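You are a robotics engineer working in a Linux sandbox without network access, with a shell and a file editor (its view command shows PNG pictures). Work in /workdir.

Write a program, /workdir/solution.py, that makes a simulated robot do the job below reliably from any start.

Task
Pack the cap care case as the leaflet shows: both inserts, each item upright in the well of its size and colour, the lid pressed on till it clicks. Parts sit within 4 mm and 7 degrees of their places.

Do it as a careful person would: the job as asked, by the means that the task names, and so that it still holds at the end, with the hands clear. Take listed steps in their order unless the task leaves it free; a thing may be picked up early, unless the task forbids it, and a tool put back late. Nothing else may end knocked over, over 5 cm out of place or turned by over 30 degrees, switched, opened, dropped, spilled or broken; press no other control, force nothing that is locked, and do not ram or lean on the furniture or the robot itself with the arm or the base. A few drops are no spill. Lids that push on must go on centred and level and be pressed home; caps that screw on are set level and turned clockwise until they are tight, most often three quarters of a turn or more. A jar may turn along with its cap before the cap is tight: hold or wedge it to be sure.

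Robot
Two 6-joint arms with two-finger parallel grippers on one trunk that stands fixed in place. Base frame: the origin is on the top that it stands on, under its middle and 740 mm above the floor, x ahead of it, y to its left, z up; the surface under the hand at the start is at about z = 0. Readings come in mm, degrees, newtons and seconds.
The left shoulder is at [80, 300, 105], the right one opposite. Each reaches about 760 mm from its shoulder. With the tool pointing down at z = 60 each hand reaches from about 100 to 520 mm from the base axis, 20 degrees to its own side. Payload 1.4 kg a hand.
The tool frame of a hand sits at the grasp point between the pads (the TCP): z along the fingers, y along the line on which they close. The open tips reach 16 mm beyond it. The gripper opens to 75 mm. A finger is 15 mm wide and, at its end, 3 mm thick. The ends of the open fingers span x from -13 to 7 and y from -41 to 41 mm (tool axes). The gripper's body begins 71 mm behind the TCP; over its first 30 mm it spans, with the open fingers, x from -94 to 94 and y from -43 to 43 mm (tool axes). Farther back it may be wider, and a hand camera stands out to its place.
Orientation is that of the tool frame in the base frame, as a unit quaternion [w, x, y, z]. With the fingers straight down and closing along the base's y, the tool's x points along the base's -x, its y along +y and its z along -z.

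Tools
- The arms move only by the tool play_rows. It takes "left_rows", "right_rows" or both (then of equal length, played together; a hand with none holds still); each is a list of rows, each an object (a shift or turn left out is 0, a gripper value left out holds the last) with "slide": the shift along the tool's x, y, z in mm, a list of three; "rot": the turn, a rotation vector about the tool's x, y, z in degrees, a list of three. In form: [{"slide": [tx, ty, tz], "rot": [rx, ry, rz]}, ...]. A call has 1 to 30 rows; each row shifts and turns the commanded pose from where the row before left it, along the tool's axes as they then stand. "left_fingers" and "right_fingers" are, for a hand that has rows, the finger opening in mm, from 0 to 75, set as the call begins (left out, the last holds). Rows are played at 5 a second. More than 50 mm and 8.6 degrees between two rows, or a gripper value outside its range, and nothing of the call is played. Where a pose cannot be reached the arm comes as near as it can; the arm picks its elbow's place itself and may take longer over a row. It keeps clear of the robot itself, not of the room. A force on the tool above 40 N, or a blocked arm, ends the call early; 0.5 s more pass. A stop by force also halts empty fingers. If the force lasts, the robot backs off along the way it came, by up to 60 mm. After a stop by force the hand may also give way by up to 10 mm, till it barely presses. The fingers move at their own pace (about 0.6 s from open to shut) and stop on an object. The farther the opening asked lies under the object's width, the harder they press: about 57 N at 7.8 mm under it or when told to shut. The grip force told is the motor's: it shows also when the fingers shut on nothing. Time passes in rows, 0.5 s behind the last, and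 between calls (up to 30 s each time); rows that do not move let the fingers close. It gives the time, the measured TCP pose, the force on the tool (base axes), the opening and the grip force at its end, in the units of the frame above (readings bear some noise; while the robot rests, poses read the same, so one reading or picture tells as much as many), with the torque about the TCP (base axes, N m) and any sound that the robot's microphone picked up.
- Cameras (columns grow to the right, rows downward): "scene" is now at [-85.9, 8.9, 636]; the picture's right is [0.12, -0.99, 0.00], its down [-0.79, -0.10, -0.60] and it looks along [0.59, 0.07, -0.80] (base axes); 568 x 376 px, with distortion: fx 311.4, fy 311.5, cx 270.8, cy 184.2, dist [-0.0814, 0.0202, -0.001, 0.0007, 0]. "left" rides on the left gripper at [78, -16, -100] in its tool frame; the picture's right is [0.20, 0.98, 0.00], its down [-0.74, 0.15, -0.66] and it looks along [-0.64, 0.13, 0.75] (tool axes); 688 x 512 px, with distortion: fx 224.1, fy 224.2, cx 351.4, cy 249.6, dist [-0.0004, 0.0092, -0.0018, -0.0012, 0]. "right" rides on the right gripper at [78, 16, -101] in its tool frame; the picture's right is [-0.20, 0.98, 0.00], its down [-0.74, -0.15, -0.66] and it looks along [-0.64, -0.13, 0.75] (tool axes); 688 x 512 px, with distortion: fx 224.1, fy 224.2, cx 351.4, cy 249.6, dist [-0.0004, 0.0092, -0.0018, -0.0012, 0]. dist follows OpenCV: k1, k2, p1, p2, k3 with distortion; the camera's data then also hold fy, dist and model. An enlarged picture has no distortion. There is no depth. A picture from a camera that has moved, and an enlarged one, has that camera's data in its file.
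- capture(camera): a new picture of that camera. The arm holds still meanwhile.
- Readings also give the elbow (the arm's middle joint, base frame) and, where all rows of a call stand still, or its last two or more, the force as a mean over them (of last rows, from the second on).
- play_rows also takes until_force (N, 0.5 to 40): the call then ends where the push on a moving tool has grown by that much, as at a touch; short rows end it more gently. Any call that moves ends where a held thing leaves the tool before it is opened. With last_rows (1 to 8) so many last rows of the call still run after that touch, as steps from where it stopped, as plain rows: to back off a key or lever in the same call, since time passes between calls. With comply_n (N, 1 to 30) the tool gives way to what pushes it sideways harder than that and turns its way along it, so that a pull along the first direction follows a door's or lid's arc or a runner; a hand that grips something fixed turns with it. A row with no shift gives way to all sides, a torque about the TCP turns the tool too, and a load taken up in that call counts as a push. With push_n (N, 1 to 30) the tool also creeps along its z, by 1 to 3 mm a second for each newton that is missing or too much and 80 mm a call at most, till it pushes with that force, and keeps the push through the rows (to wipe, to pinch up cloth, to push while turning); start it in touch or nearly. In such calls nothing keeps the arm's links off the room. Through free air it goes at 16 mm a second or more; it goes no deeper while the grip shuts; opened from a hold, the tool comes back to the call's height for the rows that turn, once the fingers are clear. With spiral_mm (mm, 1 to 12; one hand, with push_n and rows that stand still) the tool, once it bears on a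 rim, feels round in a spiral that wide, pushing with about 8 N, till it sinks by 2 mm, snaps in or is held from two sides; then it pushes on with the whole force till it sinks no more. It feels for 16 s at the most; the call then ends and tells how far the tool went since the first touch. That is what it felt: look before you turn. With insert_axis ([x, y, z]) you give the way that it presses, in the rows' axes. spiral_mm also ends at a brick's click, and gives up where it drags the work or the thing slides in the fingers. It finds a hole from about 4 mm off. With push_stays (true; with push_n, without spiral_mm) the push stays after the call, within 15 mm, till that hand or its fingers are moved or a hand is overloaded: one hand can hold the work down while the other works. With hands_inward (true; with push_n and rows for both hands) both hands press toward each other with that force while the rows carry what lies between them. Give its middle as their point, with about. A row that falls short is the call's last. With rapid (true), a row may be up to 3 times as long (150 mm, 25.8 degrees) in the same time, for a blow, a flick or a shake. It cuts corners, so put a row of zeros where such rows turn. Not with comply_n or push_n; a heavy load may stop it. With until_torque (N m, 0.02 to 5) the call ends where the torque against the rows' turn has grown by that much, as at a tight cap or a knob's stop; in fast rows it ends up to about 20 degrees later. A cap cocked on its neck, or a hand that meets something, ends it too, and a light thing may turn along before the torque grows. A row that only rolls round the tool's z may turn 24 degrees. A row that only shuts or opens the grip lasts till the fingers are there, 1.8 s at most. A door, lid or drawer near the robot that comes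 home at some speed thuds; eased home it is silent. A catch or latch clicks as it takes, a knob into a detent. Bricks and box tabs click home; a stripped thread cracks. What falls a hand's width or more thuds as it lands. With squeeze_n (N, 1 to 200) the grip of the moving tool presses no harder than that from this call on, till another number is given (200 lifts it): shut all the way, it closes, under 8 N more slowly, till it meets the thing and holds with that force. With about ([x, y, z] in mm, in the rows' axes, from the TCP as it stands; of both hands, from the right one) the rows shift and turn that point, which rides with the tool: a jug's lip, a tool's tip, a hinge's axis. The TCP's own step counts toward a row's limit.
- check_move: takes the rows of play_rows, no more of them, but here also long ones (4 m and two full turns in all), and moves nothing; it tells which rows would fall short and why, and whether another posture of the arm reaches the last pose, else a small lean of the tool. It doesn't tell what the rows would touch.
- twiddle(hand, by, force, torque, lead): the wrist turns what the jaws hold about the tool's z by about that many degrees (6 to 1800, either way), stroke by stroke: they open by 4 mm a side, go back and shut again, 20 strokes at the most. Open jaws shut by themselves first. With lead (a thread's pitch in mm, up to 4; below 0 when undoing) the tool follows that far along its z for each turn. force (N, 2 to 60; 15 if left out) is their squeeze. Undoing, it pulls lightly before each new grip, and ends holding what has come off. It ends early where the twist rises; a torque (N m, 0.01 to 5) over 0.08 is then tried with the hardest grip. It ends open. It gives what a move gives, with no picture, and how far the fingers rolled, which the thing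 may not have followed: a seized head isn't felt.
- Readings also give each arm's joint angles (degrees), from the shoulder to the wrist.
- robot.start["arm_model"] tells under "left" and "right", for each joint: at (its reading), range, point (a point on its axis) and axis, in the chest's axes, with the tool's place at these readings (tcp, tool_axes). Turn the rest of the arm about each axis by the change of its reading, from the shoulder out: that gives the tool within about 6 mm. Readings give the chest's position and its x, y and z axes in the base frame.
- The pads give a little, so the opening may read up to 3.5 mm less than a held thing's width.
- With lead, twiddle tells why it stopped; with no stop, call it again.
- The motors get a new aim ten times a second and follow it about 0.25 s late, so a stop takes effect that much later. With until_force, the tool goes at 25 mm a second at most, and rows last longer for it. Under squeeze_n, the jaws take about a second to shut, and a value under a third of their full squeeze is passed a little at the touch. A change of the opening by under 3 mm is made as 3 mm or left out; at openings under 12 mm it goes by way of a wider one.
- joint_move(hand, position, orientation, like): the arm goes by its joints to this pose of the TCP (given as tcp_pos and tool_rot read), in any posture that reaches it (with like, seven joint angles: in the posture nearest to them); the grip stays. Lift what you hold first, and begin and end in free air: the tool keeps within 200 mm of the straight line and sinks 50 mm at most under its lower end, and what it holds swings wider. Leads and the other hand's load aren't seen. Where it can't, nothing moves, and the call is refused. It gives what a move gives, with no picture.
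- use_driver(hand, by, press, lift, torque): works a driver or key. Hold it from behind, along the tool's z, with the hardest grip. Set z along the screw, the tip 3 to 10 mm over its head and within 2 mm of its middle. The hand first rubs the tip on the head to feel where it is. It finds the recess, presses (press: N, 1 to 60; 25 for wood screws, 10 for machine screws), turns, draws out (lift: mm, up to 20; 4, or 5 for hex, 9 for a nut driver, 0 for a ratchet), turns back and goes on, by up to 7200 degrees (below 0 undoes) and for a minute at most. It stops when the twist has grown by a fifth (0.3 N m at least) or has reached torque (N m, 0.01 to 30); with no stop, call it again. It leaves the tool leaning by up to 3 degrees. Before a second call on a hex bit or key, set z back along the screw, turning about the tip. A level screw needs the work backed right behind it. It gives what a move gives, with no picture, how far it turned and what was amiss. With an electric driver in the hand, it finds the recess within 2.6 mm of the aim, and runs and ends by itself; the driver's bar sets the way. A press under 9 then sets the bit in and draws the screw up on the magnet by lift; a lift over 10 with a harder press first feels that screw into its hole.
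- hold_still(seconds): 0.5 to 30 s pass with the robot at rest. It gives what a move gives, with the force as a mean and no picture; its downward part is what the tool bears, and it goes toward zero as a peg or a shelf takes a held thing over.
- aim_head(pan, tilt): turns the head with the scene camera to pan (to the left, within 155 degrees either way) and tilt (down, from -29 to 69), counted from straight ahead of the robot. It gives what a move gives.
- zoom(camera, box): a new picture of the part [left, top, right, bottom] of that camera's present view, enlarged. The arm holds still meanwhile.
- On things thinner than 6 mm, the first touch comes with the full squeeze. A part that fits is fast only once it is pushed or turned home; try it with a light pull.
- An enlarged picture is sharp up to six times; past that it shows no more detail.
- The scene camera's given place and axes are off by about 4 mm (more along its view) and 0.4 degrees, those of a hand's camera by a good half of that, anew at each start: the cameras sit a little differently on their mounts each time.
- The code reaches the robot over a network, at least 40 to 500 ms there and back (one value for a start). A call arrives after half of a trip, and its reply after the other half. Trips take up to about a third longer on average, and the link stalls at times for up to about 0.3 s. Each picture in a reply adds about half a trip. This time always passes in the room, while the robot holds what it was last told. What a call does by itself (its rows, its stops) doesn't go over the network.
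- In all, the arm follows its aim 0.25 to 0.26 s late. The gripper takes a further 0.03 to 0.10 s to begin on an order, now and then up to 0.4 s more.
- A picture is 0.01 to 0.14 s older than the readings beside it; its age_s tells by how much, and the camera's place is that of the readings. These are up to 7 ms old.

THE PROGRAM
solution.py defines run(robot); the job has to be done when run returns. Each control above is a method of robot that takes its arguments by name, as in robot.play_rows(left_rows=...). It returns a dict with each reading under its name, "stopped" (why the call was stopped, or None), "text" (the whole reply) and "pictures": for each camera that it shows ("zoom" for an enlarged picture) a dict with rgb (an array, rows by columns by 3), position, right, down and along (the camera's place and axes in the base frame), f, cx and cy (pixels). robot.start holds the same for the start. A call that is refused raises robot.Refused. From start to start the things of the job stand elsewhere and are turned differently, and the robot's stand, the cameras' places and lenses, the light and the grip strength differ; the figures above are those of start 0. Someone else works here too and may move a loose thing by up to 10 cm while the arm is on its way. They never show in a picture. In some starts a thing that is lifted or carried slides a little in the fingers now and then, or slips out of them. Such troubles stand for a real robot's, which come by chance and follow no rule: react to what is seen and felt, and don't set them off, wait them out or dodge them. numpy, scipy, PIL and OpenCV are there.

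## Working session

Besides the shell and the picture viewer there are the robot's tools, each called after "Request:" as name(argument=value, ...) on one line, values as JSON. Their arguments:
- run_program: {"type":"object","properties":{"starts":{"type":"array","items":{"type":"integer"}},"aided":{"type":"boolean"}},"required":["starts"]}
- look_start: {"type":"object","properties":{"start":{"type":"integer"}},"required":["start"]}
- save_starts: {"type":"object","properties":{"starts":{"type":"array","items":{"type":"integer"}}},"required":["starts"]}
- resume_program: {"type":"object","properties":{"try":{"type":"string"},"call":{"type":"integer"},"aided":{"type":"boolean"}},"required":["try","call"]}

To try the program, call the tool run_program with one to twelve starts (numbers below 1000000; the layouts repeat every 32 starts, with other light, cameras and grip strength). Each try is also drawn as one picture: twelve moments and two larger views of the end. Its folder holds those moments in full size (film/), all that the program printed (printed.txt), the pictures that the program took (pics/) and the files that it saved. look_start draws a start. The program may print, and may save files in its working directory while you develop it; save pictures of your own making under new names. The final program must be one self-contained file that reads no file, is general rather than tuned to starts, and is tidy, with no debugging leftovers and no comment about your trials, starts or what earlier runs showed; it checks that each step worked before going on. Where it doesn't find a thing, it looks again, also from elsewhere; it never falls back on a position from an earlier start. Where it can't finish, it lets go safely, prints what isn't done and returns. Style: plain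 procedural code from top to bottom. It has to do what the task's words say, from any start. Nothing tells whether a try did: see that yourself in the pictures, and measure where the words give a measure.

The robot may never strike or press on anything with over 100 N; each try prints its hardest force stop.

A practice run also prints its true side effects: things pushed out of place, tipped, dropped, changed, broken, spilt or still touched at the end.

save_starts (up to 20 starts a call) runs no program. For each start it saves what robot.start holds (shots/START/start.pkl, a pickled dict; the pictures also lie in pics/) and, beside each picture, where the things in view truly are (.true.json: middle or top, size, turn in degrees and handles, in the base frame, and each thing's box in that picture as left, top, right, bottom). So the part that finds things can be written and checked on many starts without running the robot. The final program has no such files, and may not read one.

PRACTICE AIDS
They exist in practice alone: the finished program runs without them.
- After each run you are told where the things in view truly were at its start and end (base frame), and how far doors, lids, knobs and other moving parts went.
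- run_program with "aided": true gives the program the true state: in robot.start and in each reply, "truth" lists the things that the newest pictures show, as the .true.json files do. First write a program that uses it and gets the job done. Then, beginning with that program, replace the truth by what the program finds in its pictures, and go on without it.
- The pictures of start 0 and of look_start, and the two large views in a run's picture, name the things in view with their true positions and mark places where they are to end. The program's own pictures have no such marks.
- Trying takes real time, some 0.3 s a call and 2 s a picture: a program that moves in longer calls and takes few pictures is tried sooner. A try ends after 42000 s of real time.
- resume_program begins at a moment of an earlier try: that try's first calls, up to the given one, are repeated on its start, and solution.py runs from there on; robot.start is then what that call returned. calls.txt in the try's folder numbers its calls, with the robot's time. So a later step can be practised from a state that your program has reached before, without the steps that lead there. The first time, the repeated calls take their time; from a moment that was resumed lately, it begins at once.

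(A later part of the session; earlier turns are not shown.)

```bash
cd /workdir && cat src/70_survey.py src/80_handle.py src/90_run.py; cat e19.py
```

```text
# ---------------------------------------------------------------- the first look round

ASIDE = np.array([0.0, 15, 40, 80, 90, 0])
OVERLOOKS = np.array([[0.0, -22, 96, 86, 90, 0], [45, -22, 96, 86, 100, -40]])


def sweep(job, pans):
    """Views of the table from the head: for each pan, a far and a near one."""
    lens, views = job.lenses['scene'], []
    for pan in pans:
        job.robot.aim_head(pan=pan, tilt=58)
        views += [enlarge(job, 'scene', [lens['cx'], lens['cy'] + shift * lens['f']], 620 / lens['f']) for shift in (-0.22, 0.22)]
        if abs(pan) < 30:
            views.append(look_all(job, 'scene'))
    return views


def spot(job, views, names):
    """Find those of the named things whose place is not known; first the plain ones, as these may hide a part of the others."""
    for least, name in itertools.product((CERTAIN, SURE), names):
        if name not in job.frames and (name in ITEMS or least == SURE):
            pens = [where(job, pen)[:3, 3] for pen in PENS if pen in job.frames]
            near = np.mean(pens, 0) if name == 'black fabric pen' and pens else None
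            chosen = [view for view in views if ('dist' in view) == (name == 'care case') or view['camera'] in HANDS]
            adopt(job, name, find(job, chosen, name, near, 130), least - 0.08 * (name in LARGE))
    if 'pen rack' not in job.frames and all(pen in job.frames for pen in PENS):
        places = np.array([where(job, pen)[:2, 3] for pen in PENS])
        along = np.linalg.svd(places - places.mean(0))[2][0]
        frame = standing(*places.mean(0), np.degrees(np.arctan2(along[1], along[0])))
        believe(job, 'pen rack', frame, doubt_of(frame, 5, 3))


def survey(job):
    """Park the arms, find everything, and learn how the cameras and the arms are off. Gives what was not found."""
    for hand in HANDS:
        joints = job.joints[hand]
        follow(job, hand, [np.array([joints[0], -10, 72, 80, 90, joints[5]]), np.array([0, -25, 80, 70, 90, 0]), PARK])
    views = sweep(job, (66, 22, -22, -66))
    spot(job, views, LARGE)
    find_walls(job, views)
    spot(job, views, SMALL)
    for hand, side in HANDS.items():
        if any(name not in job.frames for name in LARGE + SMALL) and travel(job, hand, ASIDE):
            more = sweep(job, (-85 * side, -55 * side, -20 * side))
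            spot(job, more, LARGE + SMALL)
            views += more
    park(job, *HANDS)
    for name in LARGE[:4]:
        if name in job.frames:
            views.append(look(job, 'scene', carry(where(job, name), [SHAPES[name]['middle']])[0], SHAPES[name]['extent']))
    for view in views:
        if 'dist' not in view:
            observe(job, view, SMALL + LARGE[:4] + ['pen rack'])
    find_walls(job, views)
    job.bare = wood_map(job, views, table_grid(10))
    if 'care case' not in job.frames:
        return ['care case']
    votes = sum(label_side(job, view) for view in views)
    for hand, joints in itertools.product(HANDS, OVERLOOKS):
        if travel(job, hand, joints):
            view = look_all(job, hand)
            if observe(job, view, SMALL + LARGE[:4], 0.58):
                spot(job, [view], LARGE + SMALL)
                votes += label_side(job, view)
    if votes < 0:
        turn_round(job, 'care case')
    return [name for name in LARGE[:4] + SMALL if name not in job.frames]


# ---------------------------------------------------------------- picking up and putting down

SQUEEZE, UNSURE = 25.0, 3.0
SLIP = np.diag([3, 3, 3, 4, 4, 4]) ** 2
GIVE = np.diag([3, 3, 3, 0.5, 0.5, 0.5]) ** 2


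def work_fingers(job, hand, opening, **options):
    return play(job, hand, [job.aims[hand]], fingers=opening, **options)


def close_look(job, camera, name):
    shape = SHAPES[name]
    return look(job, camera, carry(where(job, name), [shape['middle']])[0], shape['extent'] + 15)


def grade(fit):
    return fit['support'] if fit and fit['share'] > 0.12 else 0.0


def check(job, view, name, *chances, culprit=None):
    """Refine what is believed of a thing, which may have been displaced by one of the chances; false if it isn't seen."""
    best, loose, expected = measure(job, view, name), chances[0], sighting(job, view, name)[0]
    for chance in chances:
        if grade(best) < 0.75:
            fit = measure(job, view, name, chance)
            if fit and grade(fit) > grade(best) + 0.03 + 0.008 * norm(fit['seen'][:3, 3] - expected[:3, 3]):
                best, loose = fit, chance
    if grade(best) < 0.55:
        return False
    learn(job, view, name, best, loose, culprit or name)
    return True


def forget(job, name):
    """A thing is not where it was believed to be."""
    job.last_seen[name] = where(job, name)
    del job.frames[name], job.parents[name]


def differs(first, second, shift, turn):
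    step = step_of(inverse(first) @ second)
    return norm(step[:3]) > shift or norm(step[3:]) > turn


def grip_on(job, leg):
    return inverse(where(job, leg.name)) @ true_tool(job, leg.hand)


def check_held(job, view, leg):
    """Refine what is believed of a held thing, which may have slid or swung in the fingers."""
    grip = grip_on(job, leg)
    slip = adjoint(grip) @ np.diag([2.5, 1, 2.5, 2 + 12 * abs(grip[2, 1]), 4, 2]) ** 2 @ adjoint(grip).T
    return check(job, view, leg.name, slip, 9 * slip)


def holds(job, leg):
    """Whether the fingers still have the thing between them."""
    if 4 < job.openings[leg.hand] < leg.width + 8:
        return True
    forget(job, leg.name)
    return False


def centre_on(job, hand, name):
    """The fingers hold a thing in their middle: that tells how the hand's camera is seated."""
    slots = np.r_[np.arange(STATES)[SLOTS[hand]][22:], np.arange(STATES)[SLOTS[name]]]
    trials = job.errors[slots] + 0.01 * np.eye(13, 12, -1)
    held = job.mounts[hand] @ nudge(trials[:, :6]) @ job.frames[name] @ nudge(trials[:, 6:])
    offsets = carry(held, [inverse(held[0])[2, 3] * UP])[:, 0, 1]
    slope = np.zeros((1, STATES))
    slope[0, slots] = (offsets[1:] - offsets[0]) / 0.01
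    insist(job, slope, -offsets[:1], [0.4])


def doubt_at(job, hand, joints, name):
    """How many mm a hand may be off from a thing when it comes to these joint angles."""
    there = SimpleNamespace(**{**vars(job), 'joints': {hand: joints}})
    slope = sighting(there, {'camera': hand}, name)[1][:3]
    return np.trace(slope @ job.cov @ slope.T) ** 0.5


def undisturbed(job, name):
    """Whether the loose things between a thing and the case still stand where they stood; any that doesn't is forgotten."""
    here, case = where(job, name)[:3, 3], where(job, 'care case')[:3, 3]
    view = look(job, 'scene', 0.7 * here + 0.3 * case, 300)
    for other in [other for other in SMALL + LARGE[:4] if other not in job.parents.values() and job.parents.get(other, name) is None]:
        fit = measure(job, view, other) if other != name and in_sight(job, view, other) else None
        if fit and fit['share'] > 0.5 and fit['quality'] < 0.4 and job.alarms.count(other) < 2:
            closer = close_look(job, 'scene', other)
            if not check(job, closer, other, doubt_of(where(job, other), 2, 2)):
                job.alarms.append(other)
                forget(job, other)
    return not job.last_seen


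def take(job, leg):
    """Pick a thing up; false if that didn't go as planned."""
    hand, name = leg.hand, leg.name
    frame = where(job, name)

    def tool_for(share):
        return backed_off(name, where(job, name) @ leg.grip, share)

    def still_there():
        if not check(job, close_look(job, hand, name), name, doubt_of(frame, 5, 5)):
            forget(job, name)
        return name in job.frames and not differs(frame, where(job, name), 7, 8)

    if not (travel(job, hand, joints_for(job, hand, tool_for(1)), 22, fingers=leg.width + GAPE) and undisturbed(job, name)):
        return False
    if doubt_at(job, hand, joints_for(job, hand, tool_for(1)), name) > UNSURE:
        check(job, close_look(job, hand, name), name, doubt_of(frame, 2, 2))
    if not (travel(job, hand, joints_for(job, hand, tool_for(1)), fingers=leg.width + GAPE) and still_there()):
        return False
    if differs(tool_for(1), true_tool(job, hand), 3, 3):
        glide(job, hand, tool_for(1), 5)
    if not (glide(job, hand, tool_for(0.45), 6) and still_there()):
        return False
    tool = lifted(tool_for(0), -6 * abs(leg.grip[2, 1]) - 1.5 * (lean_of(frame) > 60))
    for tolerance in (3.5, 4.5, 6):
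        if differs(tool, true_tool(job, hand), tolerance, 3):
            glide(job, hand, tool, 6)
    if differs(tool, true_tool(job, hand), 8, 5) or not (work_fingers(job, hand, 0, squeeze_n=200 if name in LARGE else SQUEEZE) and holds(job, leg)):
        work_fingers(job, hand, leg.width + GAPE)
        glide(job, hand, backed_off(name, true_tool(job, hand)), 8)
        return False
    tool = true_tool(job, hand)
    loosen(job, name, doubt_of(frame, 1.5, 2, 0.5, 0.7))
    hand_over(job, name, hand)
    glide(job, hand, [lifted(tool, leg.lift - 10), aloft(job, hand, name, tool, grip_on(job, leg), leg.lift)], 6)
    if not holds(job, leg) or not check_held(job, close_look(job, hand, name), leg):
        return False
    centre_on(job, hand, name)
    return not differs(leg.grip, grip_on(job, leg), 5, 6)


def put(job, leg):
    """Carry the held thing to the end of its leg and let it go there; false if that didn't go as planned."""
    hand, name, shape = leg.hand, leg.name, SHAPES[leg.name]
    rim = {'care case': CASE_TOP - leg.target[2, 3], None: 3}.get(leg.parent, INSERT_TOP)

    def target():
        return where(job, leg.parent) @ leg.target

    def tool_for(height):
        return lifted(target(), height) @ grip_on(job, leg)

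    def miss():
        return step_of(pose(-target()[:3, 3]) @ where(job, name) @ pose(rot=target()[:3, :3].T))

    def aim(both):
        """See the thing and what it is to go into from the hand, and from the head too if need be."""
        unseen = {name, leg.parent} - {None}
        for camera in (hand, 'scene'):
            if camera == hand or unseen or both:
                view = look(job, camera, (target()[:3, 3] + where(job, name)[:3, 3]) / 2 + 25 * UP, shape['extent'] + 35)
                if not holds(job, leg):
                    return False
                if name not in unseen and name != 'case lid':
                    check(job, view, name, GIVE, culprit=hand)
                if name in unseen and check_held(job, view, leg):
                    unseen.discard(name)
                if leg.parent and check(job, view, leg.parent, doubt_of(where(job, leg.parent), 3, 1.5)):
                    unseen.discard(leg.parent)
        if leg.parent in unseen and leg.parent not in job.parents.values():
            forget(job, leg.parent)
        return not unseen and not differs(grip, grip_on(job, leg), 5, 6)

    grip, wary = grip_on(job, leg), name in BAYS or not leg.parent
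    for berth in (22, 0):
        above = joints_for(job, hand, aloft(job, hand, name, tool_for(0), grip_on(job, leg), leg.rise))
        if not berth or doubt_at(job, hand, above, leg.parent or 'care case') > UNSURE:
            arrived = travel(job, hand, above, berth)
            if not (holds(job, leg) and arrived and aim(wary)):
                return False
    glide(job, hand, tool_for(rim + 5), 4)
    for attempt in range(4):
        for count, tolerance in enumerate(np.linspace(0.8, 1.3, 5) if leg.parent else [4]):
            if not aim(name in BAYS or count == 0 and (wary or attempt > 0)):
                glide(job, hand, lifted(true_tool(job, hand), 15), 5)
                return False
            if norm(miss()[:2]) + np.radians(abs(miss()[5])) * shape['b'] / 2 < tolerance and miss()[2] > rim:
                break
            glide(job, hand, [tool_for(rim + 10), tool_for(rim + 5)], 3)
        for _ in range(2):
            if miss()[2] > rim - 3:
                glide(job, hand, tool_for(rim - 7), 2.5)
        if miss()[2] < rim - 3 or not leg.parent:
            for _ in range(2):
                if miss()[2] > 1.5:
                    glide(job, hand, tool_for(-1.5), 3, until_force=15)
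            if miss()[2] < (4 if leg.parent else 8):
                break
        glide(job, hand, [tool_for(rim + 15), tool_for(rim + 7)], 3)
    else:
        return False
    believe(job, name, target(), doubt_of(target(), *((0.7, 1) if leg.parent else (3, 2))), leg.parent)
    work_fingers(job, hand, leg.width + (RELEASE if leg.parent else GAPE))
    glide(job, hand, backed_off(name, true_tool(job, hand)), 8)
    if not check(job, close_look(job, hand, name), name, SLIP):
        forget(job, name)
        return False
    return True


def press_lid(job):
    """Press on the middle of the lid's handle with shut fingers, harder step by step; true if it clicked."""
    hand = min(HANDS, key=lambda hand: abs(norm(where(job, 'case lid')[:2, 3] - arm_base(hand)[:2]) - 300))

    def tool_for(height):
        top = carry(where(job, 'case lid'), [SHAPES['case lid']['height'] * UP])[0]
        toward = top - arm_base(hand)
        turn = grip_turn(np.degrees(np.arctan2(toward[1], toward[0])), 11)
        return pose(top + height * UP - turn @ [7, 0, 16], turn)

    if not (travel(job, hand, joints_for(job, hand, tool_for(25))) and work_fingers(job, hand, 0, squeeze_n=200)):
        return False
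    check(job, close_look(job, hand, 'case lid'), 'case lid', doubt_of(where(job, 'case lid'), 2, 1))
    glide(job, hand, [tool_for(12), tool_for(-2)], 3)
    clicks = 0
    for _ in range(25):
        pressed = play(job, hand, [lifted(job.aims[hand], -depth) for depth in (2.5, 5, 5, 5)])
        clicks += bool(clicks or job.reply.get('heard'))
        if not pressed or clicks > 2 or clicks and job.reply[hand + '_ft_force'][2] > 32:
            break
    for _ in range(12):
        if true_tool(job, hand)[2, 3] < tool_for(12)[2, 3]:
            play(job, hand, [lifted(job.aims[hand], height) for height in (7, 14, 20)])
    return clicks > 0


# ---------------------------------------------------------------- the job

STEPS = [['balm jar', 'paste jar', 'wax jar'], ['proofer bottle', 'rinse bottle', 'wash bottle'],
         ['stain soap', 'felt brush', 'sweatband tape', 'suede eraser', 'lint refill'], PENS]


def in_place(job, name):
    parent, local = place_of(name)
    if job.parents.get(name) != parent:
        return False
    seen, period = inverse(where(job, parent) @ local) @ where(job, name), SHAPES[name]['period']
    return norm(seen[:3, 3]) < 3 and lean_of(seen) < 5 and (not period or abs(wrap(yaw_of(seen), period)) < 5)


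def search(job, name):
    """Find a thing that is not where it was believed to be: near there, else anywhere, then with each arm out of the way."""
    last = job.last_seen.pop(name, None)
    park(job, *HANDS)
    for hand in ('near', 'far', *HANDS):
        if hand == 'near' and last is not None:
            centres = [carry(last, [SHAPES[name]['middle']])[0] * [1, 1, 0]]
            views = [look(job, 'scene', centres[0], 150 + SHAPES[name]['extent'])]
        elif hand == 'far' or hand in HANDS and travel(job, hand, ASIDE):
            views = sweep(job, (66, 22, -22, -66) if hand == 'far' else np.multiply((-85, -55, -20), HANDS[hand]).tolist())
            centres = [view['pose'][:3, 3] - view['pose'][:3, 2] * view['pose'][2, 3] / view['pose'][2, 2] for view in views]
        else:
            continue
        sights = find(job, views, name)
        if max([sight[0] for sight in sights], default=0) < CERTAIN:
            options = [option for view, centre in zip(views, centres) for option in rummage(job, view, name, centre, 250)]
            sights += [try_pose(job, view, name, frame, rest) for _, frame, view, rest in options]
        adopt(job, name, sights, SURE)
        if name in job.frames:
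            break
    if name == 'care case' and name in job.frames and last is not None and where(job, name)[:3, 0] @ last[:3, 0] < 0:
        turn_round(job, name)
    return name in job.frames


def pack(job, name):
    """Bring one thing to its place, whatever happens on the way."""
    job.mishaps, doubted = [], False
    for _ in range(14):
        for lost in list(job.last_seen):
            search(job, lost)
            job.mishaps = []
        if not all(needed in job.frames or search(job, needed) for needed in (place_of(name)[0], name)):
            return False
        if in_place(job, name):
            job.packed.append(name)
            return True
        leg, held = plan(job, name), job.parents[name] in HANDS
        if leg is None:
            if held or doubted:
                return False
            forget(job, name)
            doubted = True
        elif not held and not take(job, leg):
            job.mishaps += [(leg.hand, leg.start)] * (job.parents.get(name) != leg.hand)
        elif not put(job, leg):
            job.mishaps.append((leg.hand, leg.end))
    return False


def order_of(job):
    inserts = sorted(BAYS, key=lambda name: -(where(job, 'care case') @ place_of(name)[1])[1, 3])
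    return inserts + sum(STEPS, [])


def run(robot):
    job,res=begin(robot)
    try:
        if not res: print('missing',survey(job));snap(job)
        bad=[n for n in order_of(job)+['case lid'] if n not in job.packed and not (place_of(n)[0] in job.packed+['care case'] and not any(p in HANDS for p in job.parents.values()) and pack(job,n))]
        print('not packed',bad,job.robot.n,'click','case lid' in job.packed and press_lid(job))
        park(job,*HANDS)
    finally: finish(job)
```

```bash
cd /workdir && cat spy.py ed.py ns.sh big.py
```

```text
import pickle,time,traceback,os,glob
np.set_printoptions(precision=1,suppress=True,linewidth=170)
class Spy:
    """dev only: logs every call"""
    def __init__(s,robot,n=0): s.r=robot;s.n=n;s.start=robot.start;s.Refused=robot.Refused;s.log=[('start',{},robot.start)];s.truth={t['name']:t for t in robot.start.get('truth',[])};s.job=None
    def __getattr__(s,k):
        def f(**kw):
            s.n+=1
            r=getattr(s.r,k)(**kw);s.log.append((k,kw,{a:b for a,b in r.items() if a!='pictures' or KEEP}))
            for t in r.get('truth',[]):
                o=s.truth.get(t['name']);j=s.job
                if o and j and norm(np.subtract(o['centre'],t['centre']))>2.5 and t['name']!=getattr(j,'now',None):
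                    note(j,'MOVED',t['name'],o['centre'],o['yaw'],'->',t['centre'],t['yaw'],'tilt',t['tilt'])
                s.truth[t['name']]=t
            if s.job and r.get('stopped'): note(s.job,'STOP',r['stopped'][:110])
            if s.job:
                for l in r.get('text','').split('\n'):
                    if any(w in l for w in ('sound','would','short','click','thud','left the','heard')) and l!=r.get('stopped'): note(s.job,'TEXT',l[:160])
            return r
        return f
KEEP=False
def tpose(t): return standing(t['centre'][0],t['centre'][1],t['yaw'],t['foot_top_z'][0])
def jobstate(job): return {k:v for k,v in vars(job).items() if k!='robot'}
def snap(job):
    st=jobstate(job);st['reply']={k:v for k,v in st['reply'].items() if k!='pictures'}
    pickle.dump((st,job.robot.truth),open(f'snap{job.robot.n}.pkl','wb'));note(job,'snap')
def begin(robot):
    """fresh job, or the one saved at the call that this run resumes from"""
    if robot.start.get('time_s',1)==0:
        job=new_job(Spy(robot));job.robot.job=job
        return job,False
    d,n=open('/workdir/resume.txt').read().split()
    st,T=pickle.load(open(f'/workdir/runs/{d}/snap{n}.pkl','rb'))
    spy=Spy(robot,int(n));spy.truth.update(T)
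    job=SimpleNamespace(robot=spy,**{**jobstate(new_job(spy)),**st}) if 'pictures' in robot.start and len(robot.start['pictures'])==3 else SimpleNamespace(robot=spy,**{'mishaps':[],'alarms':[],'last_seen':{},**st})
    spy.job=job
    return job,True
def finish(job):
    pickle.dump(job.robot.log,open('log.pkl','wb'));pickle.dump((jobstate(job),job.robot.truth),open('job.pkl','wb'))
def note(job,*a):
    with open('notes.txt','a') as f: print(f'[{job.robot.n}]',*a,file=f)
def tru(job,n):
    t=job.robot.truth.get(n);return t and (t['centre'],t['yaw'],t['tilt'])
def tiltof(G): return float(np.degrees(np.arctan2(-G[2,0],-G[2,2])))
_check,_plan,_take,_put,_glide,_pack,_forget,_travel,_centre_on,_measure=check,plan,take,put,glide,pack,forget,travel,centre_on,measure
FITS=[]
def measure(job,view,name,*a):
    f=_measure(job,view,name,*a);FITS.append(f);return f
def check(job,view,name,*a,**k):
    FITS.clear();b=where(job,name);c=camera_of(job,view)[0];st={k:(v.copy() if hasattr(v,'copy') else v) for k,v in jobstate(job).items()}
    r=_check(job,view,name,*a,**k)
    note(job,'  check' if r else '  CHECK FAILED',view['camera'],name,' '.join(f"{grade(f):.2f}/{f['share']:.1f}" if f else '-' for f in FITS),step_of(inverse(b)@where(job,name)),f"cam {norm(carry(camera_of(job,view)[0]@inverse(c),[b[:3,3]])[0]-b[:3,3]):.1f}")
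    if not r or max(map(grade,FITS))<.6:
        st.pop('lenses');st.pop('reply')
        pickle.dump((st,{k:v for k,v in view.items() if k not in('tones','smooth')},name,a,job.robot.truth.get(name)),open(f'weak{job.robot.n}_{name[:4]}.pkl','wb'))
    return r
def plan(job,name,*a,**k):
    t=time.process_time();leg=_plan(job,name,*a,**k)
    if leg: note(job,'PLAN',name,leg.hand,'held' if leg.start is None else '',f'tilt {tiltof(leg.grip):.0f} lean {np.degrees(np.arcsin(leg.grip[2,1])):.0f} w {leg.width:.0f} cost {leg.cost:.1f}',leg.parent,leg.target[:3,3],f'{time.process_time()-t:.0f}s',tru(job,name),where(job,name)[:3,3])
    else: note(job,'NO PLAN',name,tru(job,name),where(job,name)[:3,3])
    return leg
def take(job,leg):
    job.leg=None;r=_take(job,leg);note(job,'take' if r else 'TAKE FAILED',job.openings[leg.hand],tru(job,leg.name),step_of(inverse(leg.grip)@grip_on(job,leg)) if leg.name in job.frames else '');return r
def put(job,leg):
    job.leg=leg;r=_put(job,leg);job.leg=None;note(job,'put' if r else 'PUT FAILED',tru(job,leg.name),where(job,leg.name)[:3,3] if leg.name in job.frames else '');return r
def glide(job,hand,tools,*a,**k):
    leg=getattr(job,'leg',None);m=lambda:step_of(inverse(where(job,leg.parent)@leg.target)@where(job,leg.name))
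    on=leg and job.parents.get(leg.name)==hand
    if on: b=m();want=step_of(inverse(where(job,leg.parent)@leg.target)@np.reshape(tools,(-1,4,4))[-1]@inverse(grip_on(job,leg)))[2]
    r=_glide(job,hand,tools,*a,**k)
    if on: note(job,f'  glide to {want:.0f}',b,'->',m(),job.reply[hand+'_ft_force'])
    else: note(job,'  glide err',step_of(inverse(np.reshape(tools,(-1,4,4))[-1])@true_tool(job,hand)))
    return r
def travel(job,hand,goal,*a,**k):
    r=_travel(job,hand,goal,*a,**k)
    if not r: note(job,'TRAVEL FAILED',hand,goal,job.joints[hand])
    return r
_doubt_at=doubt_at
def doubt_at(job,*a):
    r=_doubt_at(job,*a);note(job,f"  doubt {r:.1f}");return r
def forget(job,name): note(job,'FORGET',name,tru(job,name));_forget(job,name)
def pack(job,name):
    job.now=name;r=_pack(job,name);job.now=None;note(job,'PACKED' if r else 'NOT PACKED',name,tru(job,name));snap(job);return r
_search=search
def search(job,name):
    t=time.process_time();r=_search(job,name);f=where(job,name) if r else None
    note(job,'SEARCH',name,f'{time.process_time()-t:.0f}s',tru(job,name),r and (carry(f,[SHAPES[name]['middle']])[0],round(float(lean_of(f)))));return r
def sub(f,a,b):
    f='/workdir/src/'+f;s=open(f).read();assert s.count(a)==1,(f,s.count(a),a);open(f,'w').write(s.replace(a,b))
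def redef(f,name,new):
    """replace a top-level def"""
    import re
    f='/workdir/src/'+f;s=open(f).read();i=s.index('\ndef '+name+'(')+1
    m=re.search(r'\n\n\n(?=\S)|\n*\Z',s[i:]);open(f,'w').write(s[:i]+new.strip('\n')+s[i+m.start():])
#!/bin/bash
# ns.sh run [starts]: only what went wrong, and relays
r=$1;shift
for d in $( [ $# = 0 ] && ls -d runs/${r}_start* || for s in "$@"; do echo runs/${r}_start$s; done); do echo "== $d"; grep -E 'FAILED|MOVED|STOP|TEXT|NO PLAN|NOT PACKED|FORGET|SEARCH|NOTE|PLAN.* cost [0-9.]+ None|PLAN.* cost ([4-9]|[0-9][0-9])\.|PLAN.*held' $d/notes.txt | grep -v 'heard: snap' | sed -E 's/\.0([],) ])/\1/g; s/ +/ /g; s/None//g; s/\[0\. 0\. 0\. 0\. 0\. 0\.\] cam 0\.0//' | cut -c1-${W:-140} | head -${H:-30}; done
import re,sys,glob,numpy as np
for d in sorted(glob.glob(f'runs/{sys.argv[1]}_start*')):
    print('==',d);n=0
    for l in open(d+'/notes.txt'):
        m=re.match(r'\[(\d+)\]\s+check (\w+) (.*?) ((?:[\d.]+/[\d.]+ ?|- )+)\[(.*?)\]',l)
        if m:
            v=np.array(m[5].split(),float);n+=1
            if (np.linalg.norm(v[:3])>2.5 or np.linalg.norm(v[3:5])>3) and 'eraser' not in m[3]: print(m[1],m[2][0],m[3][:8],m[4],v.round().astype(int))
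    print(n,'checks')
```

```bash
cd /workdir && grep -H MOVED runs/03[3-7]_start*/notes.txt | sed -E 's/\.0([],) ])/\1/g' | cut -c1-170 | head -40; ls runs | tail -15; ls runs/037_start66 | head -30
```

```text
runs/033_start64/notes.txt:[46] MOVED wax jar [324, 600, 22] 83 -> [273, 570, 22] 157 tilt 0
runs/037_start66/notes.txt:[82] MOVED wax jar [300, 319, 22] 34 -> [381, 298, 22] 35 tilt 0
runs/037_start74/notes.txt:[69] MOVED green insert [361, 226, 50] 103 -> [326, -301, 570] 3 tilt 61
035_start65
035_start67
035_start71
035_start82
036_start43
037_start66
037_start71
037_start74
037_start75
037_start76
037_start77
037_start89
037_start94
038_start32
038_start43
calls.txt
film
film.png
job.pkl
log.pkl
notes.txt
pics
printed.txt
snap103.pkl
snap123.pkl
snap148.pkl
snap167.pkl
snap185.pkl
snap203.pkl
snap226.pkl
snap244.pkl
snap265.pkl
snap287.pkl
snap305.pkl
snap329.pkl
snap33.pkl
snap346.pkl
snap363.pkl
snap382.pkl
snap407.pkl
snap59.pkl
snap80.pkl
solution.py
weak126_wax .pkl
weak48_care.pkl
```

```bash
cd /workdir && grep -H -E "FORGET|left the tool" runs/03[5-7]_start*/notes.txt | sed -E 's/\.0([],) ])/\1/g' | cut -c1-170 | head -40; for s in 66 75 76 77; do tail -3 runs/037_start$s/printed.txt | cut -c1-300; done
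```

```text
runs/035_start67/notes.txt:[69] STOP stopped in row 5 (right hand): the held thing left the tool; the commanded pose is now the measured one
runs/035_start67/notes.txt:[69] FORGET green insert ([480, -642, 21], -93, 0)
runs/035_start67/notes.txt:[461] STOP stopped in row 7 (left hand): the held thing left the tool; the commanded pose is now the measured one
runs/035_start67/notes.txt:[461] FORGET case lid None
runs/035_start82/notes.txt:[325] FORGET sweatband tape ([82, -65, 21], -58, 0)
runs/037_start66/notes.txt:[126] FORGET wax jar ([381, 298, 22], 35, 0)
runs/037_start71/notes.txt:[37] FORGET grey insert ([483, -186, 21], -90, 0)
runs/037_start71/notes.txt:[477] STOP stopped in row 1 (left hand): the held thing left the tool; the commanded pose is now the measured one
runs/037_start71/notes.txt:[477] FORGET case lid None
runs/037_start71/notes.txt:[491] STOP stopped in row 5 (left hand): the held thing left the tool; the commanded pose is now the measured one
runs/037_start71/notes.txt:[491] FORGET case lid None
runs/037_start94/notes.txt:[49] FORGET green insert ([647, -350, 21], -92, 0)
missing []
not packed [] 407 click True
missing []
not packed [] 478 click True
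missing []
not packed [] 503 click True
missing []
not packed [] 470 click True
```

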